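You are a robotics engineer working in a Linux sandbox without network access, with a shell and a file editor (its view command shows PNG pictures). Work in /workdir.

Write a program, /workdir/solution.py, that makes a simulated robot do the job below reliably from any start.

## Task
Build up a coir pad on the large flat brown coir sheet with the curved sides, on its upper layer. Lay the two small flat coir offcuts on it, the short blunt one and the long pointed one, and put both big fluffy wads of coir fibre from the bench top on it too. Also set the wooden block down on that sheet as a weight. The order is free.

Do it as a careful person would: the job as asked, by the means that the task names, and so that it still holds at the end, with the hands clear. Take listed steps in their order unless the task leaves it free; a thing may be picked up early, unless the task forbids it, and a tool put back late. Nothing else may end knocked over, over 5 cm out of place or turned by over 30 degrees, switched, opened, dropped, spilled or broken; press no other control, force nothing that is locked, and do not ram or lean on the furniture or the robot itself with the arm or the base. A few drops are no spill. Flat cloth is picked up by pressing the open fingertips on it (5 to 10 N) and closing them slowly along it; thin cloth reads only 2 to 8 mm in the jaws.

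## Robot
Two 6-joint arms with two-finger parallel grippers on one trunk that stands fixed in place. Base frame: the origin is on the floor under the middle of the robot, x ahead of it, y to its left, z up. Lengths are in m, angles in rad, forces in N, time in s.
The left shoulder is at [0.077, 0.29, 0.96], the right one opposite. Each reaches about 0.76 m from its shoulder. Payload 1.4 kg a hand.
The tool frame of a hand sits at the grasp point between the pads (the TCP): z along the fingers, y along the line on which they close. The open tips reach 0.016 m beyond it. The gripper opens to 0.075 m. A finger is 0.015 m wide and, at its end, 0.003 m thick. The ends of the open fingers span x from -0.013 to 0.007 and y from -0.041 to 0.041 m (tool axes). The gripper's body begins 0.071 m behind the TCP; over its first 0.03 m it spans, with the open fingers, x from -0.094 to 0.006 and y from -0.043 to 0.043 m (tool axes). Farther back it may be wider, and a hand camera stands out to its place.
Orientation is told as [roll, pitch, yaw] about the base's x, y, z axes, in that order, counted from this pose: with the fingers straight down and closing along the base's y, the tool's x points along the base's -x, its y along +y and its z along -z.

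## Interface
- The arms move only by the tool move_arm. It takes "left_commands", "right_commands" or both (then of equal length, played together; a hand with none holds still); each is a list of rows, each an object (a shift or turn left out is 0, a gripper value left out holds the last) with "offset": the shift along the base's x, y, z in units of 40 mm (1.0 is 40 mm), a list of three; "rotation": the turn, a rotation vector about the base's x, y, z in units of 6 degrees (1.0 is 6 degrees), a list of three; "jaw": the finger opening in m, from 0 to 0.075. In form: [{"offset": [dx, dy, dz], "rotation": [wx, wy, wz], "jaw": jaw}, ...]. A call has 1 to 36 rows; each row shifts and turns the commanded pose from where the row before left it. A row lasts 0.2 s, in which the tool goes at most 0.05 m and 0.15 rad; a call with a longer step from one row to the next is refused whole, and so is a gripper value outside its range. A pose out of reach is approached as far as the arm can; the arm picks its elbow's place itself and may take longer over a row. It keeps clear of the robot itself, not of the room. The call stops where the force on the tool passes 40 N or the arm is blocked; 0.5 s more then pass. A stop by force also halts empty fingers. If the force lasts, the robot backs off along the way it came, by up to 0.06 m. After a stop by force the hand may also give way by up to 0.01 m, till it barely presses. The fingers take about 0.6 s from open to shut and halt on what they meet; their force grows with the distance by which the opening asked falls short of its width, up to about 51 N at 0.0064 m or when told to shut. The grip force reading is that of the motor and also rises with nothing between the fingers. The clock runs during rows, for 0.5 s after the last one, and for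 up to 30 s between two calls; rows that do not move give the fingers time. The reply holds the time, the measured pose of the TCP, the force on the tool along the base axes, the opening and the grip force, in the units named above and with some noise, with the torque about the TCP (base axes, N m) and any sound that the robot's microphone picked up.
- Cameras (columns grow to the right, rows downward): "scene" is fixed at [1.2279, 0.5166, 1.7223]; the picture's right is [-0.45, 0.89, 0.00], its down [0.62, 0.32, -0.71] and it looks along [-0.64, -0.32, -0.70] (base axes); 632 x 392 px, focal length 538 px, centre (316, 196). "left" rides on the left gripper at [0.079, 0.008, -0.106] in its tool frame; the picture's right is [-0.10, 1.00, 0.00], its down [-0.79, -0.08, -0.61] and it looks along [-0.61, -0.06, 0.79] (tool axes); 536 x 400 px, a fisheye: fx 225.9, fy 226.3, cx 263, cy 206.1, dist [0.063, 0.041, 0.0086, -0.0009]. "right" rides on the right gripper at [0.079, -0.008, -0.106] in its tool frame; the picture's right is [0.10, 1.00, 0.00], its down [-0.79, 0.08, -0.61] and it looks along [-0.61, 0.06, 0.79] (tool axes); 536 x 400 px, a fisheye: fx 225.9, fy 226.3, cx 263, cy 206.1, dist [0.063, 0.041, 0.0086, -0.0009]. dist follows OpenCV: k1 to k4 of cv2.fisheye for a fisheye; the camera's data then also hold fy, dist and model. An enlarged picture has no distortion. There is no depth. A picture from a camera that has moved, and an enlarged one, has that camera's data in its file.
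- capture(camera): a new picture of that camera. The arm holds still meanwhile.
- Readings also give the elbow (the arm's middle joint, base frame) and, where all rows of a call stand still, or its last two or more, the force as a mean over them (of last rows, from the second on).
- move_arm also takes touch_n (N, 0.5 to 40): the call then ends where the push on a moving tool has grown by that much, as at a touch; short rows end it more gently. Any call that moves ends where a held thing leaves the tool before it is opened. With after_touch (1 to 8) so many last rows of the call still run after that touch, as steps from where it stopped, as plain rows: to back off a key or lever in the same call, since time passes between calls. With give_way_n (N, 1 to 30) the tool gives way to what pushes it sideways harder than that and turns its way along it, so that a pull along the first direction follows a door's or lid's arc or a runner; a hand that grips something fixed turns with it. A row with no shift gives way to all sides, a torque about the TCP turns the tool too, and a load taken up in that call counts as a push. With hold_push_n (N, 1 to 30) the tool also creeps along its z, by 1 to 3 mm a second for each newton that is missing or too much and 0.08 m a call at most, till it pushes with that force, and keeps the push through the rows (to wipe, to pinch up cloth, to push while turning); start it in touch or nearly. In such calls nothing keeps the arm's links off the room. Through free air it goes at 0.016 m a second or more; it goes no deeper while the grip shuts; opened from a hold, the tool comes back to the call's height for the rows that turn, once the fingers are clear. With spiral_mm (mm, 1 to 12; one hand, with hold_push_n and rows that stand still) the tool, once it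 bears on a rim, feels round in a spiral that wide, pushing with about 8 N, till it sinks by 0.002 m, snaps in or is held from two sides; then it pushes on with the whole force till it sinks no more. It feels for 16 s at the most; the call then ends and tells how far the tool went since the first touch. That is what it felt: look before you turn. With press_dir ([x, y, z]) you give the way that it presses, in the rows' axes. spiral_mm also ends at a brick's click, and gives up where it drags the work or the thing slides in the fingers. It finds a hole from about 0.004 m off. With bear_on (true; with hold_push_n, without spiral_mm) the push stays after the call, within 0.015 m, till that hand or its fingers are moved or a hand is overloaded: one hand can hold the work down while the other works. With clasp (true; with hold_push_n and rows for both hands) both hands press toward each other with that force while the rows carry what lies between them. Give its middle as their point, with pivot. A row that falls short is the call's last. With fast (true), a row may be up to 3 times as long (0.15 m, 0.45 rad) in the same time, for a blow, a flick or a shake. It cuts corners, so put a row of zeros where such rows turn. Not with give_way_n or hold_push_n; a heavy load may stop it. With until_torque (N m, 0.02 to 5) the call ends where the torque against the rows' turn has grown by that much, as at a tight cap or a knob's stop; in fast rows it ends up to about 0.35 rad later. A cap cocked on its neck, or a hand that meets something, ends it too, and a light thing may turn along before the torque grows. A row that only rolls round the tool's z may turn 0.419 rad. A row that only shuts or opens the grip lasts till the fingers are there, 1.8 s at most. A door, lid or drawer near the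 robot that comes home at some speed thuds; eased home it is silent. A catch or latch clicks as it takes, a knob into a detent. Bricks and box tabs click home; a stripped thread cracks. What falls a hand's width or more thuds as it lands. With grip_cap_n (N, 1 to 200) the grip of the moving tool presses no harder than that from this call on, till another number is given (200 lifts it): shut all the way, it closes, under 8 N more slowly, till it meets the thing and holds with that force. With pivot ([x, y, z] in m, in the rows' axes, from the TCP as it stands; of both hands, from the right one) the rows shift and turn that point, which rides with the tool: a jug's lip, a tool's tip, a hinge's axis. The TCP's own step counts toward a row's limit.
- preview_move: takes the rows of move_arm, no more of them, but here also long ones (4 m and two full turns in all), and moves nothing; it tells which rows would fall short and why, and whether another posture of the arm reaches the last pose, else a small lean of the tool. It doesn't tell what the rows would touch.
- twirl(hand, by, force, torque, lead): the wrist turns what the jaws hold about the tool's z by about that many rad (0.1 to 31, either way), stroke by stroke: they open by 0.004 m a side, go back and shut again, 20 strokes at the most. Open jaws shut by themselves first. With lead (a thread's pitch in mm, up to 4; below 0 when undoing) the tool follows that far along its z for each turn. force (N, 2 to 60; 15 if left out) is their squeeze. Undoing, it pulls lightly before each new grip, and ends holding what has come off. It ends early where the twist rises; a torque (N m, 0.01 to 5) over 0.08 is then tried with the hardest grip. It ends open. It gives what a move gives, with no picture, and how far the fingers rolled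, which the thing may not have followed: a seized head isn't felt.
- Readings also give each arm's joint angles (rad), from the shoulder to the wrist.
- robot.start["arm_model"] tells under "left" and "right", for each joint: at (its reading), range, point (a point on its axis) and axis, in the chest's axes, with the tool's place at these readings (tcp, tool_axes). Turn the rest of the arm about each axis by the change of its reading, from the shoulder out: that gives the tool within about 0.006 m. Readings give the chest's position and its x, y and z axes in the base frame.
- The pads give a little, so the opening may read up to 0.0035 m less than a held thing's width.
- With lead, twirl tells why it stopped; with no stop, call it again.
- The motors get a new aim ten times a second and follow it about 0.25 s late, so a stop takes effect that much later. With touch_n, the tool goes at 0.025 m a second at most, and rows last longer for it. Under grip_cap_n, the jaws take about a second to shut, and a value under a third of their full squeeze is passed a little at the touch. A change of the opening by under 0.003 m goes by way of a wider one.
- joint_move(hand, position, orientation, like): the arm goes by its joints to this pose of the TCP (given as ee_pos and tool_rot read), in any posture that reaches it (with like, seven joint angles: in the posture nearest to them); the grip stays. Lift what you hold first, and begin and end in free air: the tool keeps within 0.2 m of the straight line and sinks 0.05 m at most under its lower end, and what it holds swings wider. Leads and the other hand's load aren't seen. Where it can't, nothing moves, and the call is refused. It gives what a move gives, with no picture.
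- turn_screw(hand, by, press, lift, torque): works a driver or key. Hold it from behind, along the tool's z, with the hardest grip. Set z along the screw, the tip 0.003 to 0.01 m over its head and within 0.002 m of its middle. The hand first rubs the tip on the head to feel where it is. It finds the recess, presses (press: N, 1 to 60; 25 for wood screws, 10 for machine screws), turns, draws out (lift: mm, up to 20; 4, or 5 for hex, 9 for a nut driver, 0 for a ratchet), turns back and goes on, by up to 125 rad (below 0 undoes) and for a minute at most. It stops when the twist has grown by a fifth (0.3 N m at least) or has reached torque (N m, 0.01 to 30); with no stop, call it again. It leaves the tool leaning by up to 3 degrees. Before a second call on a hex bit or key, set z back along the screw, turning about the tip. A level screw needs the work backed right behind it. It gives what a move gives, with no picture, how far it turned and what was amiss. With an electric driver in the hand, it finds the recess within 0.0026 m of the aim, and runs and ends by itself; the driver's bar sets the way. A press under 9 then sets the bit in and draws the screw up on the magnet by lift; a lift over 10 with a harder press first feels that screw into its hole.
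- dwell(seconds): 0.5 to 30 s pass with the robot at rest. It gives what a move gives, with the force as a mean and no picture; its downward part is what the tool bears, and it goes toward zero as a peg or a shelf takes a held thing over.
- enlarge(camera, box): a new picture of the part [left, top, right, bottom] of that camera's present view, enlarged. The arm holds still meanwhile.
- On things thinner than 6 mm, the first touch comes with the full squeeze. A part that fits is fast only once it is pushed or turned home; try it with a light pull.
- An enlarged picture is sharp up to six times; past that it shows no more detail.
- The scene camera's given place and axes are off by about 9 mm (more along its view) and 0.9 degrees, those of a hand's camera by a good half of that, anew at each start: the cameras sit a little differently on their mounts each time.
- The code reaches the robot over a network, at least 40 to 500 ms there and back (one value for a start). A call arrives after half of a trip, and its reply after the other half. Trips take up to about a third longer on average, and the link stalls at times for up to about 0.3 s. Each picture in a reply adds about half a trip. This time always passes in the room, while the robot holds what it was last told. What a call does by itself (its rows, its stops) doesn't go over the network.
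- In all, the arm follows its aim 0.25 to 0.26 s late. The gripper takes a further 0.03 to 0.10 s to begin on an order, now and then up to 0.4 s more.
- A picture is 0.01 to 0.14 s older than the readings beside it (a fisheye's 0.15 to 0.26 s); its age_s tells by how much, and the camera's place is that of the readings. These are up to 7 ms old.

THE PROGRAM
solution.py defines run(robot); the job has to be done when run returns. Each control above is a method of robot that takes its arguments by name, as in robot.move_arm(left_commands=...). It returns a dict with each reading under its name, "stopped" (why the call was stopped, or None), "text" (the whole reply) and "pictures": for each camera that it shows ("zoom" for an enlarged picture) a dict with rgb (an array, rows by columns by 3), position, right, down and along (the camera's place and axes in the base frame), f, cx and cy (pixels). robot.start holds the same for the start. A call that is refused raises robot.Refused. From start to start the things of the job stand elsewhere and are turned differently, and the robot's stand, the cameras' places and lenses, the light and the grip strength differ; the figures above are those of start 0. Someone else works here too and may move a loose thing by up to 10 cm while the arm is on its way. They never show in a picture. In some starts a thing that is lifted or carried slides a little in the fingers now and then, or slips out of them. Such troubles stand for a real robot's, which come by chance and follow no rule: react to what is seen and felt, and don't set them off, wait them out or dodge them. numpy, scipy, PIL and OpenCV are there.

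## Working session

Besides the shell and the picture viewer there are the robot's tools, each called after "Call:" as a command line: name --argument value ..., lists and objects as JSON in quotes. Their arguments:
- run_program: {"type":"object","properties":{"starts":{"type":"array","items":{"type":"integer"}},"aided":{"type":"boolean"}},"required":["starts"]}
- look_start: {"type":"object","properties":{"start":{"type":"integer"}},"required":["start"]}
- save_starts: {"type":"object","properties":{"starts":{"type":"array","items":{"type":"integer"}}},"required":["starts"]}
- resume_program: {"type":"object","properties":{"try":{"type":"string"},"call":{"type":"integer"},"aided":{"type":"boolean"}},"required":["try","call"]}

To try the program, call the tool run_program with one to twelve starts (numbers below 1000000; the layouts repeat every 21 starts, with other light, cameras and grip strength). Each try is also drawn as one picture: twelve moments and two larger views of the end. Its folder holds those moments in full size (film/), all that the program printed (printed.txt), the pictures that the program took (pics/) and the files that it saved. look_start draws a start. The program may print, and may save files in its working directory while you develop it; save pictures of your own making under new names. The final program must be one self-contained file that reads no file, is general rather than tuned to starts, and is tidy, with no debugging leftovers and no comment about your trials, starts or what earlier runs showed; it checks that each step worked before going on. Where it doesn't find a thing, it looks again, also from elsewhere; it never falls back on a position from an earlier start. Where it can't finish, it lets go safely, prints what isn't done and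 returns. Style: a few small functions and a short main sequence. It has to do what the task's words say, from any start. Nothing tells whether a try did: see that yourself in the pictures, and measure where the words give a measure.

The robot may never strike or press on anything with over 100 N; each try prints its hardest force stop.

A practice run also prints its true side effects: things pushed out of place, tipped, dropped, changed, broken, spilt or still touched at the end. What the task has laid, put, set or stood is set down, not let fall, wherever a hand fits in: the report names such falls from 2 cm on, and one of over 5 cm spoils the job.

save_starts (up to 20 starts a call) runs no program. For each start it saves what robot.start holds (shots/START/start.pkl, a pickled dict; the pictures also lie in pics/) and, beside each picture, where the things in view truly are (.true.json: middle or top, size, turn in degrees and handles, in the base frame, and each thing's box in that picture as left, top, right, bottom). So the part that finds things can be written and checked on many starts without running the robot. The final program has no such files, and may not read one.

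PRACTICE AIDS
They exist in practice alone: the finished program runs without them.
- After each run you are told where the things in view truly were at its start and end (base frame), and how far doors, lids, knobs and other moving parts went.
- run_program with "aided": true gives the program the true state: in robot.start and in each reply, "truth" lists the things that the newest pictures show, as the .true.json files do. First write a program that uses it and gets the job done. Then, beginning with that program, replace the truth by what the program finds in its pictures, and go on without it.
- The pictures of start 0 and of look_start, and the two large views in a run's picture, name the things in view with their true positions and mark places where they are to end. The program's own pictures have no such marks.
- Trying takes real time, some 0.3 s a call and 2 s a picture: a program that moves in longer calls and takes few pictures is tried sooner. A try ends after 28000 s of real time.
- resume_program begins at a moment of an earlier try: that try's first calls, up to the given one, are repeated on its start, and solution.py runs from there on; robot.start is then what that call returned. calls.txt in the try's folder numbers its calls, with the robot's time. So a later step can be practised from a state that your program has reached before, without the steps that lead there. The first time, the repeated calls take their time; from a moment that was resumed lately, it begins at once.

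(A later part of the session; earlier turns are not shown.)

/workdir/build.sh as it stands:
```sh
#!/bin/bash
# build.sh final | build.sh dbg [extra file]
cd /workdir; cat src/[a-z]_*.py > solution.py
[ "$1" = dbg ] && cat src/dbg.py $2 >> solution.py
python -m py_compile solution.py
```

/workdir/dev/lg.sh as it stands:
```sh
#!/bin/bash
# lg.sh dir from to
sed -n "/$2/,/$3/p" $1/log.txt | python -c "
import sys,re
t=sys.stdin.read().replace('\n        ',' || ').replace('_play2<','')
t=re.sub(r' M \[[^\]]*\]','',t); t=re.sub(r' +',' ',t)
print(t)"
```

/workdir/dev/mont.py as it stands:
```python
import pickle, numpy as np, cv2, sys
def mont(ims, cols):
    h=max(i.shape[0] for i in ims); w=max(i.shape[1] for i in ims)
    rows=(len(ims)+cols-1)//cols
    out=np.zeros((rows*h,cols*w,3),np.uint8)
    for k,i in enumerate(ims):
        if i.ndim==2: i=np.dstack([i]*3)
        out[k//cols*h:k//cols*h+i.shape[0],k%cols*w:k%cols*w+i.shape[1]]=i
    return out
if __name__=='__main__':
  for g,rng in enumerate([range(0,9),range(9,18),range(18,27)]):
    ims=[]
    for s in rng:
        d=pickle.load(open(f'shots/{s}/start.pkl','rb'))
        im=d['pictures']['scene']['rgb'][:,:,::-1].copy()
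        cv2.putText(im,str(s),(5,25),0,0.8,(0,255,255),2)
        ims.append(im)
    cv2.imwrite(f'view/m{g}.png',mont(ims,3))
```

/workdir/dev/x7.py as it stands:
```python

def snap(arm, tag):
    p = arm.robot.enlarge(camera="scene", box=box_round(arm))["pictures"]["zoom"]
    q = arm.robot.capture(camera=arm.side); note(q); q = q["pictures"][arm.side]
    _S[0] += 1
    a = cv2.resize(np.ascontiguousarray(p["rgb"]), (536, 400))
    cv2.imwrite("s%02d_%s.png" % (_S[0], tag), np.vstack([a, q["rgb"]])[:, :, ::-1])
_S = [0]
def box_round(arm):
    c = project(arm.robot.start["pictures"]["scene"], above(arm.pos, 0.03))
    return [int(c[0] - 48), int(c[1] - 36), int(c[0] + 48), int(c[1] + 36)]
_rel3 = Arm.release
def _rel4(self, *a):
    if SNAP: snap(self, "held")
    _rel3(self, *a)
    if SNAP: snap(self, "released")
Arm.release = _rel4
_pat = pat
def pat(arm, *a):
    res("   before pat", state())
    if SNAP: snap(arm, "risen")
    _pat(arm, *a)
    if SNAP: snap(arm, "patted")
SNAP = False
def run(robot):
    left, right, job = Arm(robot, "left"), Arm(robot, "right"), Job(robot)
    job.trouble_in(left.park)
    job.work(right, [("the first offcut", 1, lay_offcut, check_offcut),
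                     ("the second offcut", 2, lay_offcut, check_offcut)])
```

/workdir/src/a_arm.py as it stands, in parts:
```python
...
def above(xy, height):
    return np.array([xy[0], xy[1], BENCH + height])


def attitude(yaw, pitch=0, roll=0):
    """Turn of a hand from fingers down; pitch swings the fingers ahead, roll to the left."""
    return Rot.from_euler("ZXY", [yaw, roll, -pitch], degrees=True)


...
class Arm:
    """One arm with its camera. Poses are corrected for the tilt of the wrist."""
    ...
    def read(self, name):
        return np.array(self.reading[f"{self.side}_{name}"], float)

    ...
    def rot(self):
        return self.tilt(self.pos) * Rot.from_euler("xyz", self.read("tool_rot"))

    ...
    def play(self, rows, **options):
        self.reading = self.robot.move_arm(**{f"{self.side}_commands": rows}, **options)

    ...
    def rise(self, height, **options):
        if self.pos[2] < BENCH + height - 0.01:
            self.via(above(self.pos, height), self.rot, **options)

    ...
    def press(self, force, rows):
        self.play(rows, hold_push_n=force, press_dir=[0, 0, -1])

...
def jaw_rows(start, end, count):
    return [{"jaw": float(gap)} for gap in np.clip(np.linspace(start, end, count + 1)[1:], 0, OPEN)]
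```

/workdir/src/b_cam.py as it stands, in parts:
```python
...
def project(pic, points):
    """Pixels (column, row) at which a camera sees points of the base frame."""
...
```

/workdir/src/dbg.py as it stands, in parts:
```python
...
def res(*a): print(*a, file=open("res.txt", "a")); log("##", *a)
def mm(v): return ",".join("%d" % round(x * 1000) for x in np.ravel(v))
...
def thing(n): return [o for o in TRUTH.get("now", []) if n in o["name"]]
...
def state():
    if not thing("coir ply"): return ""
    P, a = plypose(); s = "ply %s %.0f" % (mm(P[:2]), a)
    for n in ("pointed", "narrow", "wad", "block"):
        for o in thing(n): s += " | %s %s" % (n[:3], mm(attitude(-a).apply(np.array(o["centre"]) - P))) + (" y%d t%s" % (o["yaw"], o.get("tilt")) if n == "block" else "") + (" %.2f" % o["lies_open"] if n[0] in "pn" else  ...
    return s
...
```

```bash
cd /workdir && for s in 201 207 204; do cat runs/037_start$s/res.txt | cut -c1-170; done; dev/lg.sh runs/037_start201 'stroke' 'picture 7' | cut -c1-210; cat > dev/x8.py <<'EOF'

def run(robot):
    arm = Arm(robot, "right")
    snap(arm, "now")
    res(mm(arm.pos), arm.rot.as_euler("ZXY", degrees=True), arm.gap, state())
EOF
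./build.sh dbg "dev/x7.py dev/x8.py"
```

```text
   calib right mount -12,1,8 sag [-2.7  0.9 -0.8] lift -1
   grip 0.0034 300,-234,765 [103.   0.   1.]
   release 0.0034 429,-132,781 [79. -0.  0.]
   before pat ply 415,-79 0 | poi -7,-36,6 1.00 | nar -35,-221,-1 1.00 | wad -32,192,18 | wad 136,211,11 | blo 62,436,18 y-114 t0
lay_offcut1 tries 1 t 87.9 p8 ply 414,-80 -0 | poi -17,-41,5 1.00 | nar -33,-220,-1 1.00 | wad -32,193,18 | wad 136,213,11 | blo 61,437,18 y-114 t0
   grip 0.0029 381,-296,768 [-75.   0.   1.]
   release 0.0029 291,-61,780 [-1.  0. -0.]
   before pat ply 414,-80 -0 | poi -17,-41,5 1.00 | nar -120,13,11 0.89 | wad -32,193,18 | wad 136,213,11 | blo 61,437,18 y-114 t0
lay_offcut2 tries 1 t 163.5 p13 ply 412,-80 0 | poi -17,-42,5 1.00 | nar -130,5,5 1.00 | wad -28,193,18 | wad 140,211,11 | blo 67,437,18 y-114 t0
   calib right mount -5,4,1 sag [-2.2 -0.5  0.1] lift 0
   grip 0.0034 349,-187,765 [102.  -0.   1.]
   release 0.0034 482,-85,780 [79. -0.  0.]
   before pat ply 465,-29 0 | poi -7,-44,6 1.00 | nar -35,-221,-1 1.00 | wad -32,192,18 | wad 136,211,11 | blo -16,424,18 y-57 t0
lay_offcut1 tries 1 t 85.4 p8 ply 464,-29 -0 | poi -17,-50,6 1.00 | nar -33,-221,-1 1.00 | wad -32,192,18 | wad 136,212,11 | blo -17,424,18 y-57 t0
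   grip 0.0019 433,-247,767 [-76.   0.   2.]
   release 0.0018 344,-12,781 [-1. -0. -0.]
   before pat ply 464,-29 -0 | poi -17,-50,6 1.00 | nar -134,22,9 1.00 | wad -32,192,18 | wad 136,212,11 | blo -17,424,18 y-57 t0
   FAILED p11 check_offcut<trouble_in<attempt<_attempt2<work it is not to be seen on the sheet
   FAILED p16 choose<lay_offcut<trouble_in<attempt<_attempt2 it is not to be seen
lay_offcut2 tries 2 t 182.8 p19 ply 464,-29 -0 | poi -17,-50,6 1.00 | nar -144,18,4 1.00 | wad -32,192,18 | wad 136,212,11 | blo -17,424,18 y-57 t0
   calib right mount -5,-1,4 sag [-1.2  4.7 -4.9] lift -3
   grip 0.0034 303,-222,766 [102.   0.   1.]
   release 0.0034 429,-118,782 [78. -1.  1.]
   before pat ply 415,-79 0 | poi -4,-34,6 1.00 | nar -35,-221,-1 1.00 | wad -32,192,18 | wad 136,211,11 | blo 176,352,18 y85 t0
lay_offcut1 tries 1 t 78.4 p8 ply 414,-79 -0 | poi -16,-40,6 1.00 | nar -34,-221,-1 1.00 | wad -31,192,18 | wad 137,211,11 | blo 177,352,18 y85 t0
   FAILED p10 check<grip<_grip2<pinch<lay_offcut it is not in the fingers
   FAILED p11 check_offcut<trouble_in<attempt<_attempt2<work it is not to be seen on the sheet
   grip 0.0029 394,-271,765 [-51.   0.   1.]
   release 0.0029 288,-44,782 [-2.  0. -0.]
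   before pat ply 414,-79 -0 | poi -16,-40,6 1.00 | nar -121,20,12 0.89 | wad -31,192,18 | wad 137,211,11 | blo 177,352,18 y85 t0
lay_offcut2 tries 2 t 202.3 p16 ply 414,-79 -0 | poi -16,-40,6 1.00 | nar -130,15,5 1.00 | wad -31,192,18 | wad 137,211,11 | blo 177,352,18 y85 t0
r press<stroke<pinch 16 t 51.6 300,-234,765 [102.6 0.5 0.7] F [-1.1, 0.8, 5.9] g 0.0295 1.2 || ply 415,-79 0 | pointed 279,-233,756 low 751 
r press<stroke<pinch 10 t 59.4 300,-234,765 [102.6 0.4 0.8] F [0.7, 0.6, 7.4] g 0.0034 11.9 || ply 415,-79 0 | pointed 285,-232,756 low 751 
r grip<_grip2<pinch 3 t 60.8 300,-234,765 [102.6 0.4 0.8] F [-0.2, 0.5, 7.2] g 0.0034 12.1 || ply 415,-79 0 | pointed 285,-232,756 low 751 
## grip 0.0034 300,-234,765 [103. 0. 1.]
r move<via<rise 5 t 62.6 289,-237,820 [102.5 2.7 0.4] F [-0.8, 0.7, -3.7] g 0.0034 11.6 || ply 415,-79 0 | pointed 278,-233,795 low 751 
r move<via<lay_offcut 9 t 65.2 413,-129,835 [79.2 -2.2 -0.7] F [-5.6, -3.9, 0.5] g 0.0034 11.0 || ply 415,-79 0 | pointed 408,-120,809 low 762 
r move<lay_offcut<trouble_in 5 t 67.0 429,-132,781 [79. -0.2 0.3] F [-6.8, -2.4, 0.7] g 0.0034 11.1 || ply 415,-79 0 | pointed 417,-122,765 low 753 
## release 0.0034 429,-132,781 [79. -0. 0.]
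r release<_release2<_rel4 8 t 70.5 430,-131,781 [78.6 -0.3 0.1] F [-2.0, -1.5, 1.6] g 0.0398 0.3 || ply 415,-79 0 | pointed 413,-119,765 low 753 
r move<via<rise 3 t 71.9 428,-134,811 [78.6 0.8 0.8] F [5.3, 4.4, -2.0] g 0.0396 0.1 || ply 415,-79 0 | pointed 408,-115,758 low 753 
## before pat ply 415,-79 0 | poi -7,-36,6 1.00 | nar -35,-221,-1 1.00 | wad -32,192,18 | wad 136,211,11 | blo 62,436,18 y-114 t0
r move<pat<pat 1 t 73.5 432,-132,812 [79.1 -0.3 -0.1] F [3.9, 3.4, -0.7] g 0.0074 0.1 || ply 415,-79 0 | pointed 408,-115,758 low 753 
r move<pat<pat 4 t 75.0 435,-131,790 [79. -1.1 -0.8] F [1.8, 1.4, 1.3] g 0.0074 0.0 || ply 415,-79 0 | pointed 408,-115,758 low 753 
r move<pat<pat 2 t 76.2 430,-134,779 [78.8 -0.2 -0.2] F [2.1, 1.6, 1.3] g 0.0074 0.1 || ply 415,-79 0 | pointed 404,-117,761 low 759 
r press<pat<pat 16 t 80.2 431,-135,767 [78.6 -0.3 -0.3] F [-0.2, 0.3, 7.0] g 0.0074 0.0 || ply 415,-79 0 | pointed 407,-118,766 low 769 
r move<via<rise 6 t 82.2 423,-139,796 [78.6 1.4 1.1] F [0.0, 0.7, -2.4] g 0.0074 0.1 || ply 414,-80 -0 | pointed 397,-121,757 low 755 
r move<via<rise 3 t 83.6 432,-134,821 [78.6 -0.4 -0.3] F [5.5, 3.8, -2.7] g 0.0074 0.0 || ply 414,-80 -0 | pointed 397,-121,757 low 755 
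r move<via<rise 2 t 84.8 432,-134,859 [78.7 -0.3 -0.3] F [2.2, 1.4, -1.8] g 0.0074 0.0 || ply 414,-80 -0 | pointed 397,-121,757 low 755 
r move<travel<look 5 t 86.6 404,-83,971 [89.7 -2.4 -1.9] F [-6.5, -5.1, -3.4] g 0.0745 0.1 || ply 414,-80 -0 | pointed 397,-121,757 low 755 
picture 8 _picture2<look<view_sheet
## lay_offcut1 tries 1 t 87.9 p8 ply 414,-80 -0 | poi -17,-41,5 1.00 | nar -33,-220,-1 1.00 | wad -32,193,18 | wad 136,213,11 | blo 61,437,18 y-114 t0
r move<travel<look 7 t 90.8 340,-260,993 [90. 0.5 -0.3] F [4.2, 2.0, 2.0] g 0.0745 0.1 || ply 414,-80 -0 | narrow c 380,-300,751 low 751 
picture 9 _picture2<look<search
r move<via<travel 23 t 97.9 373,-300,866 [-74.3 -1.4 -5.4] F [-2.5, 1.5, 1.0] g 0.0745 0.1 || ply 414,-80 -0 | narrow c 380,-300,751 low 751 
r move<via<travel 1 t 98.9 374,-300,858 [-75.6 -0.3 -0.1] F [-2.7, 0.7, -0.2] g 0.0745 0.1 || ply 414,-80 -0 | narrow c 380,-300,751 low 751 
r move<travel<look 1 t 99.9 377,-300,836 [-74.6 0.4 -0.2] F [-2.7, 0.1, 2.1] g 0.0745 0.2 || ply 414,-80 -0 | narrow c 380,-300,751 low 751 
picture 10 _picture2<look<home_in
r move<pinch<lay_offcut 1 t 102.7 379,-298,810 [-74.6 3.5 0. ] F [-0.9, 1.1, 2.0] g 0.0675 0.1 || ply 414,-80 -0 | narrow c 380,-300,751 low 751 
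r move<pinch<lay_offcut 2 t 103.9 379,-299,780 [-74.7 4.2 -0.2] F [1.9, 0.5, 1.8] g 0.0675 0.1 || ply 414,-80 -0 | narrow c 380,-300,751 low 751 
r press<pinch<lay_offcut 10 t 106.7 378,-299,770 [-74.7 4.2 -0.1] F [-1.4, -0.3, 8.7] g 0.0675 0.0 || ply 414,-80 -0 | narrow c 380,-300,751 low 751 
r press<level_fingertips<pinch 2 t 107.9 379,-298,770 [-74.8 3.5 0.2] F [-5.0, 0.5, 8.8] g 0.0675 0.0 || ply 414,-80 -0 | narrow c 380,-300,751 low 751 
r press<level_fingertips<pinch 2 t 109.1 379,-298,769 [-74.9 2.6 0.6] F [-5.4, -0.2, 8.7] g 0.0675 0.0 || ply 414,-80 -0 | narrow c 380,-300,751 low 751 
r press<level_fingertips<pinch 2 t 110.3 379,-298,768 [-75. 1.3 1. ] F [-4.1, -0.1, 8.2] g 0.0675 0.1 || ply 414,-80 -0 | narrow c 380,-300,751 low 751 
r press<level_fingertips<pinch 2 t 111.6 379,-298,768 [-75.1 0.6 1. ] F [-1.8, 0.6, 7.7] g 0.0675 0.1 || ply 414,-80 -0 | narrow c 380,-300,751 low 751 
r press<level_fingertips<pinch 2 t 112.8 380,-298,767 [-75. -0.3 1.1] F [-4.9, -1.7, 8.2] g 0.0675 0.1 || ply 414,-80 -0 | narrow c 380,-300,751 low 751 
r press<level_fingertips<pinch 2 t 114.0 380,-298,768 [-75.1 -1.5 1.3] F [-5.5, -1.1, 8.9] g 0.0673 0.0 || ply 414,-80 -0 | narrow c 380,-300,751 low 751 
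r press<level_fingertips<pinch 2 t 115.3 381,-297,767 [-75. -0.9 1.4] F [0.8, -1.0, 8.9] g 0.0673 0.2 || ply 414,-80 -0 | narrow c 381,-299,751 low 751 
r press<level_fingertips<pinch 2 t 116.5 381,-297,767 [-74.9 -0.3 1.3] F [1.6, -1.5, 11.0] g 0.0673 0.2 || ply 414,-80 -0 | narrow c 381,-299,751 low 751 
r press<level_fingertips<pinch 2 t 117.7 381,-297,767 [-75. -0.2 1.1] F [1.8, -0.5, 9.4] g 0.0673 0.1 || ply 414,-80 -0 | narrow c 381,-299,751 low 751 
r press<pinch<lay_offcut 5 t 119.6 381,-297,767 [-75. -0.2 1.1] F [2.4, -1.6, 8.1] g 0.0673 0.1 || ply 414,-80 -0 | narrow c 381,-299,751 low 751 
r press<stroke<pinch 13 t 123.2 380,-297,768 [-75.1 0.1 1.3] F [0.0, 0.3, 7.9] g 0.0293 2.0 || ply 414,-80 -0 | narrow c 381,-296,757 low 751 
r press<stroke<pinch 10 t 126.6 381,-296,768 [-75.2 0.4 1.2] F [0.3, -1.1, 7.6] g 0.0031 53.0 || ply 414,-80 -0 | narrow c 381,-297,758 low 751 
r grip<_grip2<pinch 3 t 128.0 381,-296,768 [-75.2 0.4 1.3] F [-0.8, -1.1, 6.8] g 0.0029 52.8 || ply 414,-80 -0 | narrow c 382,-297,758 low 751 
## grip 0.0029 381,-296,768 [-75. 0. 1.]
r move<via<rise 3 t 129.4 372,-297,789 [-75.4 -1.6 1.2] F [0.4, 0.0, -1.9] g 0.0029 53.1 || ply 414,-80 -0 | narrow c 372,-298,775 low 759 
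r move<via<lay_offcut 13 t 132.8 294,-61,811 [-2. 0.1 -0.1] F [-3.9, -3.3, 0.0] g 0.0029 52.7 || ply 414,-80 -0 | narrow c 299,-65,797 low 780 
r move<lay_offcut<trouble_in 3 t 134.4 293,-60,783 [-1.3 0.1 -0.1] F [2.6, 0.7, 2.2] g 0.0029 52.9 || ply 414,-80 -0 | narrow c 298,-65,769 low 753 
r move<lay_offcut<trouble_in 1 t 135.4 291,-61,780 [-1.2 0.1 -0.2] F [0.0, -1.0, 1.5] g 0.0029 53.6 || ply 414,-80 -0 | narrow c 295,-65,767 low 753 
## release 0.0029 291,-61,780 [-1. 0. -0.]
r release<_release2<_rel4 8 t 137.8 288,-62,778 [-0.7 -0.2 0.1] F [-0.9, -1.5, 0.9] g 0.0401 0.1 || ply 414,-80 -0 | narrow c 294,-66,763 low 753 
r move<via<rise 3 t 139.2 285,-65,813 [-0.7 -1.1 1.1] F [1.8, 1.3, -4.0] g 0.0401 0.0 || ply 414,-80 -0 | narrow c 294,-66,763 low 753 
## before pat ply 414,-80 -0 | poi -17,-41,5 1.00 | nar -120,13,11 0.89 | wad -32,193,18 | wad 136,213,11 | blo 61,437,18 y-114 t0
r move<pat<pat 1 t 140.2 289,-61,812 [-1.1 -0.1 0.1] F [0.0, -0.2, -1.1] g 0.0085 0.1 || ply 414,-80 -0 | narrow c 294,-66,763 low 753 
r move<pat<pat 4 t 141.8 294,-56,788 [-0.9 1.2 -1.4] F [0.3, 0.1, 2.3] g 0.0085 0.0 || ply 414,-80 -0 | narrow c 294,-66,758 low 753 
r move<pat<pat 2 t 143.0 290,-60,780 [-1.6 0.4 -0.3] F [-2.4, -1.2, 1.8] g 0.0085 0.1 || ply 414,-80 -0 | narrow c 291,-69,756 low 757 
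r press<pat<pat 16 t 147.0 290,-60,769 [-1.8 0.2 -0.3] F [-2.1, -2.6, 7.5] g 0.0085 0.1 || ply 414,-80 -0 | narrow c 290,-70,755 low 760 
r move<via<rise 6 t 149.0 283,-66,803 [-1.9 -1. 1.2] F [0.1, -0.6, -1.8] g 0.0085 0.0 || ply 412,-80 0 | narrow c 282,-76,757 low 754 
r move<via<rise 2 t 150.2 284,-65,860 [-1.8 -1. 1.2] F [-1.2, -0.9, -3.2] g 0.0085 0.1 || ply 412,-80 0 | narrow c 282,-76,757 low 754 
r move<travel<look 13 t 153.6 402,-79,977 [89.9 -0.8 1.5] F [-9.9, -5.5, -4.0] g 0.0743 0.1 || ply 412,-80 0 | pointed 395,-122,757 low 755 
r move<travel<look 1 t 154.6 404,-82,962 [89.9 -1.4 -0.5] F [1.5, 1.5, 0.8] g 0.0743 0.0 || ply 412,-80 0 | pointed 395,-122,757 low 755 
picture 11 _picture2<look<view_sheet
r move<travel<look 7 t 158.7 339,-266,996 [90.3 0.2 -0.6] F [4.9, 2.8, 3.2] g 0.0743 0.1 || ply 412,-80 0 | pointed 395,-122,757 low 755 
picture 12 _picture2<look<search
r move<travel<look 3 t 162.1 287,-196,990 [90.2 -0. -0.6] F [5.9, 1.9, 3.3] g 0.0743 0.0 || ply 412,-80 0 | narrow c 282,-76,757 low 754 
picture 13 _picture2<look<search
## lay_offcut2 tries 1 t 163.5 p13 ply 412,-80 0 | poi -17,-42,5 1.00 | nar -130,5,5 1.00 | wad -28,193,18 | wad 140,211,11 | blo 67,437,18 y-114 t0
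r move<travel<park 13 t 167.4 278,-399,971 [ 0.6 -2. -0.5] F [-2.6, 2.0, -1.1] g 0.0743 0.0 || ply 412,-80 0 | pointed 395,-122,757 low 755 
```

Call:
resume_program --try "036_start201" --call 44 --aided true

```text
start 201: the program crashed; ended at 67 s after 0 calls; force stops 0; side effects: offcut wedge is still touched; picture: runs/038_start201/film.png
truly, at the start (base frame, m): narrow coir offcut middle [0.38, -0.3, 0.751], its own corners [[0.338, -0.296, 0.751], [0.35, -0.327, 0.751], [0.418, -0.303, 0.751], [0.414, -0.276, 0.751]], 100% lying open; pale coir ply middle [0.415, -0.079, 0.752], its own corners [[0.246, -0.015, 0.752], [0.249, -0.114, 0.752], [0.582, -0.176, 0.752], [0.587, 0.007, 0.752]], 100% lying open; pointed coir offcut middle [0.267, -0.232, 0.751], its own corners [[0.189, -0.234, 0.751], [0.189, -0.24, 0.751], [0.347, -0.233, 0.751], [0.342, -0.204, 0.751]], 100% lying open; coir wad middle [0.383, 0.113, 0.77]; coir wad middle [0.551, 0.132, 0.763]; wooden pressing block middle [0.477, 0.357, 0.77], turned -114.0 degrees; long coir sheet middle [0.425, -0.079, 0.751], its own corners [[0.226, -0.014, 0.751], [0.228, -0.114, 0.751], [0.622, -0.176, 0.751], [0.629, 0.004, 0.751]], 100% lying open; stapler arm middle [0.345, 0.548, 0.788], turned to -0.0 degrees (shut 0.0, open 5.0); black stapler middle [0.345, 0.55, 0.77], turned -82.0 degrees; plywood glue board middle [0.52, 0.535, 0.754], turned -90.0 degrees
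truly, at the end (base frame, m): narrow coir offcut middle [0.38, -0.3, 0.751], its own corners [[0.338, -0.296, 0.751], [0.35, -0.327, 0.751], [0.418, -0.303, 0.751], [0.414, -0.276, 0.751]], 100% lying open; pale coir ply middle [0.415, -0.079, 0.752], its own corners [[0.246, -0.015, 0.752], [0.249, -0.114, 0.752], [0.582, -0.176, 0.752], [0.587, 0.007, 0.752]], 100% lying open; pointed coir offcut middle [0.407, -0.122, 0.811], its own corners [[0.381, -0.101, 0.761], [0.379, -0.106, 0.759], [0.421, -0.143, 0.809], [0.427, -0.114, 0.81]], 38% lying open; coir wad middle [0.383, 0.113, 0.77]; coir wad middle [0.551, 0.132, 0.763]; wooden pressing block middle [0.477, 0.357, 0.77], turned -114.0 degrees; long coir sheet middle [0.425, -0.079, 0.751], its own corners [[0.226, -0.014, 0.751], [0.228, -0.114, 0.751], [0.622, -0.176, 0.751], [0.629, 0.004, 0.751]], 100% lying open; stapler arm middle [0.345, 0.548, 0.788], turned to -0.0 degrees (shut 0.0, open 5.0); black stapler middle [0.345, 0.55, 0.77], turned -82.0 degrees; plywood glue board middle [0.52, 0.535, 0.754], turned -90.0 degrees; wooden stirring stick middle [0.51, 0.635, 0.753], turned 2.0 degrees; sponge middle [0.806, -0.195, 0.766]; kitchen scale middle [0.43, 0.76, 0.759], turned 90.0 degrees
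truly, parts that move: stapler arm turns from 0 (shut) to 5 (open) degrees: -0 at the start, -0 to -0 on the way, -0 at the end
Traceback (most recent call last):
  File "solution.py", line 1188, in run
    snap(arm, "now")
    ~~~~^^^^^^^^^^^^
  File "solution.py", line 1158, in snap
    p = arm.robot.enlarge(camera="scene", box=box_round(arm))["pictures"]["zoom"]
                                              ~~~~~~~~~^^^^^
  File "solution.py", line 1165, in box_round
    c = project(arm.robot.start["pictures"]["scene"], above(arm.pos, 0.03))
                ~~~~~~~~~~~~~~~~~~~~~~~~~~~^^^^^^^^^
KeyError: 'scene'
```

Call:
resume_program --try "036_start201" --call 45 --aided true

```text
start 201: the program crashed; ended at 69 s after 0 calls; force stops 0; side effects: offcut wedge is still touched; picture: runs/039_start201/film.png
truly, at the start (base frame, m): narrow coir offcut middle [0.38, -0.3, 0.751], its own corners [[0.338, -0.296, 0.751], [0.35, -0.327, 0.751], [0.418, -0.303, 0.751], [0.414, -0.276, 0.751]], 100% lying open; pale coir ply middle [0.415, -0.079, 0.752], its own corners [[0.246, -0.015, 0.752], [0.249, -0.114, 0.752], [0.582, -0.176, 0.752], [0.587, 0.007, 0.752]], 100% lying open; pointed coir offcut middle [0.267, -0.232, 0.751], its own corners [[0.189, -0.234, 0.751], [0.189, -0.24, 0.751], [0.347, -0.233, 0.751], [0.342, -0.204, 0.751]], 100% lying open; coir wad middle [0.383, 0.113, 0.77]; coir wad middle [0.551, 0.132, 0.763]; wooden pressing block middle [0.477, 0.357, 0.77], turned -114.0 degrees; long coir sheet middle [0.425, -0.079, 0.751], its own corners [[0.226, -0.014, 0.751], [0.228, -0.114, 0.751], [0.622, -0.176, 0.751], [0.629, 0.004, 0.751]], 100% lying open; stapler arm middle [0.345, 0.548, 0.788], turned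 to -0.0 degrees (shut 0.0, open 5.0); black stapler middle [0.345, 0.55, 0.77], turned -82.0 degrees; plywood glue board middle [0.52, 0.535, 0.754], turned -90.0 degrees
truly, at the end (base frame, m): narrow coir offcut middle [0.38, -0.3, 0.751], its own corners [[0.338, -0.296, 0.751], [0.35, -0.327, 0.751], [0.418, -0.303, 0.751], [0.414, -0.276, 0.751]], 100% lying open; pale coir ply middle [0.415, -0.079, 0.752], its own corners [[0.246, -0.015, 0.752], [0.249, -0.114, 0.752], [0.582, -0.176, 0.752], [0.587, 0.007, 0.752]], 100% lying open; pointed coir offcut middle [0.414, -0.122, 0.768], its own corners [[0.365, -0.101, 0.754], [0.362, -0.105, 0.753], [0.434, -0.144, 0.757], [0.44, -0.114, 0.757]], 56% lying open; coir wad middle [0.383, 0.113, 0.77]; coir wad middle [0.551, 0.132, 0.763]; wooden pressing block middle [0.477, 0.357, 0.77], turned -114.0 degrees; long coir sheet middle [0.425, -0.079, 0.751], its own corners [[0.226, -0.014, 0.751], [0.228, -0.114, 0.751], [0.622, -0.176, 0.751], [0.629, 0.004, 0.751]], 100% lying open; stapler arm middle [0.345, 0.548, 0.788], turned to -0.0 degrees (shut 0.0, open 5.0); black stapler middle [0.345, 0.55, 0.77], turned -82.0 degrees; plywood glue board middle [0.52, 0.535, 0.754], turned -90.0 degrees; sponge middle [0.806, -0.195, 0.766]; wooden stirring stick middle [0.51, 0.635, 0.753], turned 2.0 degrees; kitchen scale middle [0.43, 0.76, 0.759], turned 90.0 degrees
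truly, parts that move: stapler arm turns from 0 (shut) to 5 (open) degrees: -0 at the start, -0 to -0 on the way, -0 at the end
Traceback (most recent call last):
  File "solution.py", line 1188, in run
    snap(arm, "now")
    ~~~~^^^^^^^^^^^^
  File "solution.py", line 1158, in snap
    p = arm.robot.enlarge(camera="scene", box=box_round(arm))["pictures"]["zoom"]
                                              ~~~~~~~~~^^^^^
  File "solution.py", line 1165, in box_round
    c = project(arm.robot.start["pictures"]["scene"], above(arm.pos, 0.03))
                ~~~~~~~~~~~~~~~~~~~~~~~~~~~^^^^^^^^^
KeyError: 'scene'
```

Call:
resume_program --try "036_start201" --call 47 --aided true

```text
start 201: the program crashed; ended at 83 s after 0 calls; force stops 0; side effects: none; picture: runs/040_start201/film.png
truly, at the start (base frame, m): narrow coir offcut middle [0.38, -0.3, 0.751], its own corners [[0.338, -0.296, 0.751], [0.35, -0.327, 0.751], [0.418, -0.303, 0.751], [0.414, -0.276, 0.751]], 100% lying open; pale coir ply middle [0.415, -0.079, 0.752], its own corners [[0.246, -0.015, 0.752], [0.249, -0.114, 0.752], [0.582, -0.176, 0.752], [0.587, 0.007, 0.752]], 100% lying open; pointed coir offcut middle [0.267, -0.232, 0.751], its own corners [[0.189, -0.234, 0.751], [0.189, -0.24, 0.751], [0.347, -0.233, 0.751], [0.342, -0.204, 0.751]], 100% lying open; coir wad middle [0.383, 0.113, 0.77]; coir wad middle [0.551, 0.132, 0.763]; wooden pressing block middle [0.477, 0.357, 0.77], turned -114.0 degrees; long coir sheet middle [0.425, -0.079, 0.751], its own corners [[0.226, -0.014, 0.751], [0.228, -0.114, 0.751], [0.622, -0.176, 0.751], [0.629, 0.004, 0.751]], 100% lying open; stapler arm middle [0.345, 0.548, 0.788], turned to -0.0 degrees (shut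 0.0, open 5.0); black stapler middle [0.345, 0.55, 0.77], turned -82.0 degrees; plywood glue board middle [0.52, 0.535, 0.754], turned -90.0 degrees
truly, at the end (base frame, m): narrow coir offcut middle [0.38, -0.3, 0.751], its own corners [[0.338, -0.296, 0.751], [0.35, -0.327, 0.751], [0.418, -0.303, 0.751], [0.414, -0.276, 0.751]], 100% lying open; pale coir ply middle [0.415, -0.079, 0.752], its own corners [[0.246, -0.015, 0.752], [0.249, -0.114, 0.752], [0.582, -0.176, 0.752], [0.587, 0.007, 0.752]], 100% lying open; pointed coir offcut middle [0.403, -0.124, 0.766], its own corners [[0.35, -0.082, 0.758], [0.348, -0.085, 0.753], [0.454, -0.143, 0.753], [0.457, -0.125, 0.778]], 78% lying open; coir wad middle [0.383, 0.113, 0.77]; coir wad middle [0.551, 0.132, 0.763]; wooden pressing block middle [0.477, 0.357, 0.77], turned -114.0 degrees; long coir sheet middle [0.425, -0.079, 0.751], its own corners [[0.226, -0.014, 0.751], [0.228, -0.114, 0.751], [0.622, -0.176, 0.751], [0.629, 0.004, 0.751]], 100% lying open; stapler arm middle [0.345, 0.548, 0.788], turned to -0.0 degrees (shut 0.0, open 5.0); black stapler middle [0.345, 0.55, 0.77], turned -82.0 degrees; plywood glue board middle [0.52, 0.535, 0.754], turned -90.0 degrees; sponge middle [0.806, -0.195, 0.766]; wooden stirring stick middle [0.51, 0.635, 0.753], turned 2.0 degrees; kitchen scale middle [0.43, 0.76, 0.759], turned 90.0 degrees
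truly, parts that move: stapler arm turns from 0 (shut) to 5 (open) degrees: -0 at the start, -0 to -0 on the way, -0 at the end
Traceback (most recent call last):
  File "solution.py", line 1188, in run
    snap(arm, "now")
    ~~~~^^^^^^^^^^^^
  File "solution.py", line 1158, in snap
    p = arm.robot.enlarge(camera="scene", box=box_round(arm))["pictures"]["zoom"]
                                              ~~~~~~~~~^^^^^
  File "solution.py", line 1165, in box_round
    c = project(arm.robot.start["pictures"]["scene"], above(arm.pos, 0.03))
                ~~~~~~~~~~~~~~~~~~~~~~~~~~~^^^^^^^^^
KeyError: 'scene'
```

```bash
cd /workdir && cat > dev/x8.py <<'EOF'

_SC = {}
def box_round(arm):
    if not _SC: _SC["p"] = arm.robot.capture(camera="scene")["pictures"]["scene"]
    c = project(_SC["p"], above(arm.pos, 0.02))
    return [int(c[0] - 48), int(c[1] - 36), int(c[0] + 48), int(c[1] + 36)]
def run(robot):
    arm = Arm(robot, "right")
    arm.mount = np.array([-12, 1, 8]) / 1000; arm.sag = np.radians([-2.7, 0.9, -0.8]); arm.lift = -0.001
    pos, rot = np.array([0.429, -0.132, 0.78]), attitude(79)
    snap(arm, "held")
    arm.press(2, [{}] * 10)
    snap(arm, "down")
    arm.press(2, jaw_rows(arm.gap, 0.06, 16))
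    snap(arm, "spread")
    res(mm(arm.pos), arm.rot.as_euler("ZXY", degrees=True), arm.gap, state())
    arm.rise(0.07, step=0.015)
    snap(arm, "risen")
    res(mm(arm.pos), arm.rot.as_euler("ZXY", degrees=True), arm.gap, state())
EOF
./build.sh dbg "dev/x7.py dev/x8.py"; cat > dev/sn.py <<'EOF'
import sys,glob,cv2,numpy as np
from mont import mont
ims=[]
for d in sys.argv[2:]:
    for f in sorted(glob.glob('/workdir/runs/%s*/s[0-9]*.png'%d)):
        im=cv2.resize(cv2.imread(f),None,fx=.7,fy=.7); cv2.putText(im,f.split('/')[-2][-8:]+' '+f.split('/')[-1][:-4],(3,14),0,0.5,(0,255,255),1); ims.append(im)
cv2.imwrite('/workdir/view/t.png',mont(ims,int(sys.argv[1])))
EOF
```

```text
(no output)
```

Call:
resume_program --try "036_start201" --call 45 --aided true

```text
start 201: the program ran to its end; ended at 97 s after 13 calls; force stops 0; side effects: none; picture: runs/041_start201/film.png
truly, at the start (base frame, m): narrow coir offcut middle [0.38, -0.3, 0.751], its own corners [[0.338, -0.296, 0.751], [0.35, -0.327, 0.751], [0.418, -0.303, 0.751], [0.414, -0.276, 0.751]], 100% lying open; pale coir ply middle [0.415, -0.079, 0.752], its own corners [[0.246, -0.015, 0.752], [0.249, -0.114, 0.752], [0.582, -0.176, 0.752], [0.587, 0.007, 0.752]], 100% lying open; pointed coir offcut middle [0.267, -0.232, 0.751], its own corners [[0.189, -0.234, 0.751], [0.189, -0.24, 0.751], [0.347, -0.233, 0.751], [0.342, -0.204, 0.751]], 100% lying open; coir wad middle [0.383, 0.113, 0.77]; coir wad middle [0.551, 0.132, 0.763]; wooden pressing block middle [0.477, 0.357, 0.77], turned -114.0 degrees; long coir sheet middle [0.425, -0.079, 0.751], its own corners [[0.226, -0.014, 0.751], [0.228, -0.114, 0.751], [0.622, -0.176, 0.751], [0.629, 0.004, 0.751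]], 100% lying open; stapler arm middle [0.345, 0.548, 0.788], turned to -0.0 degrees (shut 0.0, open 5.0); black stapler middle [0.345, 0.55, 0.77], turned -82.0 degrees; plywood glue board middle [0.52, 0.535, 0.754], turned -90.0 degrees
truly, at the end (base frame, m): narrow coir offcut middle [0.38, -0.3, 0.751], its own corners [[0.338, -0.296, 0.751], [0.35, -0.327, 0.751], [0.418, -0.303, 0.751], [0.414, -0.276, 0.751]], 100% lying open; pale coir ply middle [0.403, -0.077, 0.752], its own corners [[0.237, -0.008, 0.752], [0.236, -0.107, 0.752], [0.567, -0.18, 0.752], [0.579, 0.003, 0.752]], 100% lying open; pointed coir offcut middle [0.402, -0.123, 0.764], its own corners [[0.34, -0.095, 0.753], [0.337, -0.099, 0.753], [0.45, -0.151, 0.753], [0.458, -0.122, 0.753]], 98% lying open; coir wad middle [0.383, 0.113, 0.77]; coir wad middle [0.551, 0.132, 0.763]; wooden pressing block middle [0.477, 0.357, 0.77], turned -114.0 degrees; long coir sheet middle [0.414, -0.078, 0.751], its own corners [[0.217, -0.006, 0.751], [0.215, -0.106, 0.751], [0.607, -0.182, 0.751], [0.62, -0.002, 0.751]], 100% lying open; stapler arm middle [0.345, 0.548, 0.788], turned to -0.0 degrees (shut 0.0, open 5.0); black stapler middle [0.345, 0.55, 0.77], turned -82.0 degrees; plywood glue board middle [0.52, 0.535, 0.754], turned -90.0 degrees; sponge middle [0.806, -0.195, 0.766]; wooden stirring stick middle [0.51, 0.635, 0.753], turned 2.0 degrees; kitchen scale middle [0.43, 0.76, 0.759], turned 90.0 degrees
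truly, parts that move: stapler arm turns from 0 (shut) to 5 (open) degrees: -0 at the start, -0 to -0 on the way, -0 at the end
```

```bash
cd /workdir && d=$(ls -d runs/* | tail -1); echo $d; dev/lg.sh $d 'press' 'zzz' | cut -c1-200; cd dev; python sn.py 4 $(basename $d)
```

```text
runs/c18_start9
sed: can't read runs/c18_start9/log.txt: No such file or directory
Traceback (most recent call last):
  File "/workdir/dev/sn.py", line 7, in <module>
    cv2.imwrite('/workdir/view/t.png',mont(ims,int(sys.argv[1])))
                                      ~~~~^^^^^^^^^^^^^^^^^^^^^^
  File "/workdir/dev/mont.py", line 3, in mont
    h=max(i.shape[0] for i in ims); w=max(i.shape[1] for i in ims)
ValueError: max() iterable argument is empty
```

View /workdir/view/t.png

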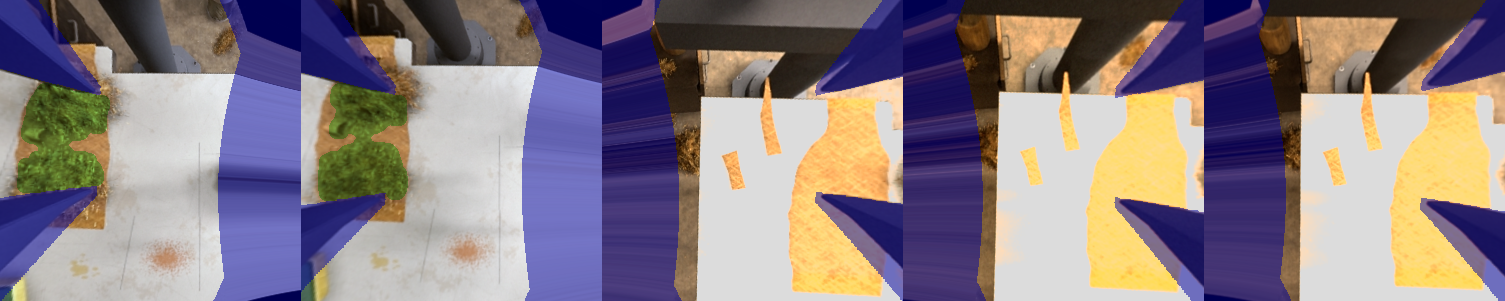

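```bash
cd /workdir && dev/lg.sh runs/041_start201 'press' 'zzz' | cut -c1-200; cd dev; python sn.py 4 041
```

```text
r press<run<<module> 10 t 72.6 430,-130,767 [78.7 -0.6 0.4] F [-0.7, 0.3, 4.2] g 0.0034 7.2 || ply 415,-79 0 | pointed 415,-122,760 low 752 
r press<run<<module> 16 t 92.1 438,-130,768 [78.9 -2.4 0.3] F [-2.6, -1.5, 5.0] g 0.0596 0.1 || ply 406,-77 -2 | pointed 411,-120,759 low 753 
## 438,-130,768 [78.8693 -2.4129 0.3226] 0.0596 ply 406,-77 -2 | poi 6,-43,7 1.00 | nar -20,-224,-1 1.00 | wad -28,189,18 | wad 139,213,11 | blo 59,436,18 y-114 t0
r move<via<rise 4 t 94.6 427,-133,799 [78.7 0.5 1.3] F [0.5, 0.2, -2.9] g 0.0596 0.0 || ply 403,-77 -2 | pointed 402,-123,764 low 753 
r move<via<rise 2 t 95.8 437,-130,818 [78.8 -1.8 0.1] F [-3.2, -1.4, -2.6] g 0.0596 0.2 || ply 403,-77 -2 | pointed 402,-123,764 low 753 
## 437,-130,818 [78.8047 -1.7923 0.0904] 0.0596 ply 403,-77 -2 | poi 0,-46,12 0.98 | nar -16,-224,-1 1.00 | wad -26,189,18 | wad 141,214,11 | blo 60,436,18 y-114 t0
```

View /workdir/view/t.png

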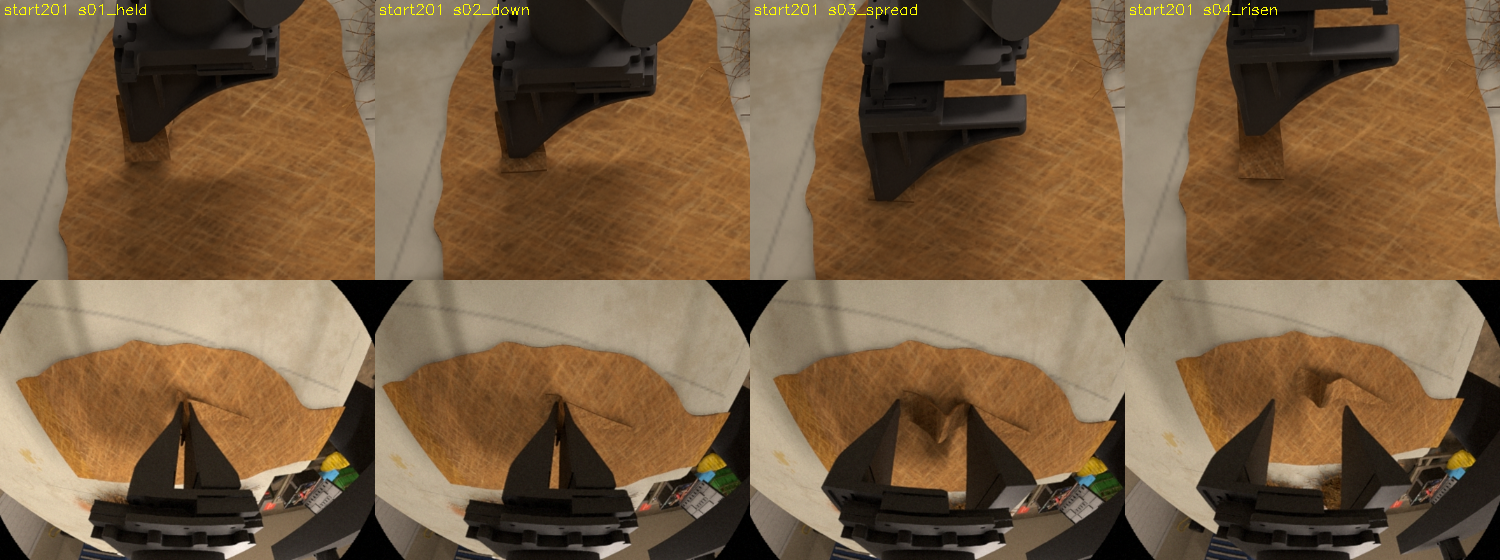

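```bash
cd /workdir && python - <<'EOF'
s=open('dev/x8.py').read()
s=s[:s.index('    snap(arm, "held")')]+'''    def st():
        o = thing("pointed")[0]; res(arm.reading["time_s"], mm(arm.pos), arm.gap, mm(o["centre"]), [mm(c) for c in o["own_corners"]], o["lies_open"], o["top_z"])
'''
open('dev/x8h.py','w').write(s)
open('dev/x8.py','w').write(s+'''
    snap(arm, "released"); st()
    arm.play([{"offset": [0, 0, 0.2]}] * 2)
    snap(arm, "up"); st()
    arm.rise(0.07, step=0.015)
    snap(arm, "risen"); st()
''')
EOF
./build.sh dbg "dev/x7.py dev/x8.py"
```

```text
(no output)
```

Call:
resume_program --try "036_start201" --call 46 --aided true

```text
start 201: the program ran to its end; ended at 88 s after 9 calls; force stops 0; side effects: none; picture: runs/042_start201/film.png
truly, at the start (base frame, m): narrow coir offcut middle [0.38, -0.3, 0.751], its own corners [[0.338, -0.296, 0.751], [0.35, -0.327, 0.751], [0.418, -0.303, 0.751], [0.414, -0.276, 0.751]], 100% lying open; pale coir ply middle [0.415, -0.079, 0.752], its own corners [[0.246, -0.015, 0.752], [0.249, -0.114, 0.752], [0.582, -0.176, 0.752], [0.587, 0.007, 0.752]], 100% lying open; pointed coir offcut middle [0.267, -0.232, 0.751], its own corners [[0.189, -0.234, 0.751], [0.189, -0.24, 0.751], [0.347, -0.233, 0.751], [0.342, -0.204, 0.751]], 100% lying open; coir wad middle [0.383, 0.113, 0.77]; coir wad middle [0.551, 0.132, 0.763]; wooden pressing block middle [0.477, 0.357, 0.77], turned -114.0 degrees; long coir sheet middle [0.425, -0.079, 0.751], its own corners [[0.226, -0.014, 0.751], [0.228, -0.114, 0.751], [0.622, -0.176, 0.751], [0.629, 0.004, 0.751]], 100% lying open; stapler arm middle [0.345, 0.548, 0.788], turned to -0.0 degrees (shut 0.0, open 5.0); black stapler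 middle [0.345, 0.55, 0.77], turned -82.0 degrees; plywood glue board middle [0.52, 0.535, 0.754], turned -90.0 degrees
truly, at the end (base frame, m): narrow coir offcut middle [0.38, -0.3, 0.751], its own corners [[0.338, -0.296, 0.751], [0.35, -0.327, 0.751], [0.418, -0.303, 0.751], [0.414, -0.276, 0.751]], 100% lying open; pale coir ply middle [0.415, -0.079, 0.752], its own corners [[0.246, -0.015, 0.752], [0.249, -0.114, 0.752], [0.582, -0.176, 0.752], [0.587, 0.007, 0.752]], 100% lying open; pointed coir offcut middle [0.404, -0.124, 0.766], its own corners [[0.351, -0.081, 0.758], [0.349, -0.083, 0.753], [0.454, -0.143, 0.753], [0.457, -0.126, 0.778]], 77% lying open; coir wad middle [0.383, 0.113, 0.77]; coir wad middle [0.551, 0.132, 0.763]; wooden pressing block middle [0.477, 0.357, 0.77], turned -114.0 degrees; long coir sheet middle [0.425, -0.079, 0.751], its own corners [[0.226, -0.014, 0.751], [0.228, -0.114, 0.751], [0.622, -0.176, 0.751], [0.629, 0.004, 0.751]], 100% lying open; stapler arm middle [0.345, 0.548, 0.788], turned to -0.0 degrees (shut 0.0, open 5.0); black stapler middle [0.345, 0.55, 0.77], turned -82.0 degrees; plywood glue board middle [0.52, 0.535, 0.754], turned -90.0 degrees; sponge middle [0.806, -0.195, 0.766]; wooden stirring stick middle [0.51, 0.635, 0.753], turned 2.0 degrees; kitchen scale middle [0.43, 0.76, 0.759], turned 90.0 degrees
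truly, parts that move: stapler arm turns from 0 (shut) to 5 (open) degrees: -0 at the start, -0 to -0 on the way, -0 at the end
```

```bash
cd /workdir && cat runs/042*/res.txt; cd dev; python sn.py 4 042
```

```text
81.5 428,-130,782 0.0398 407,-119,767 ['350,-84,755', '347,-88,753', '454,-144,753', '462,-117,765'] 0.91 0.796
84.0 425,-132,788 0.0398 404,-123,765 ['348,-84,757', '346,-87,753', '454,-144,753', '458,-123,774'] 0.82 0.793
86.4 425,-132,819 0.0398 404,-124,766 ['351,-81,758', '349,-83,753', '454,-143,753', '457,-126,778'] 0.77 0.792
```

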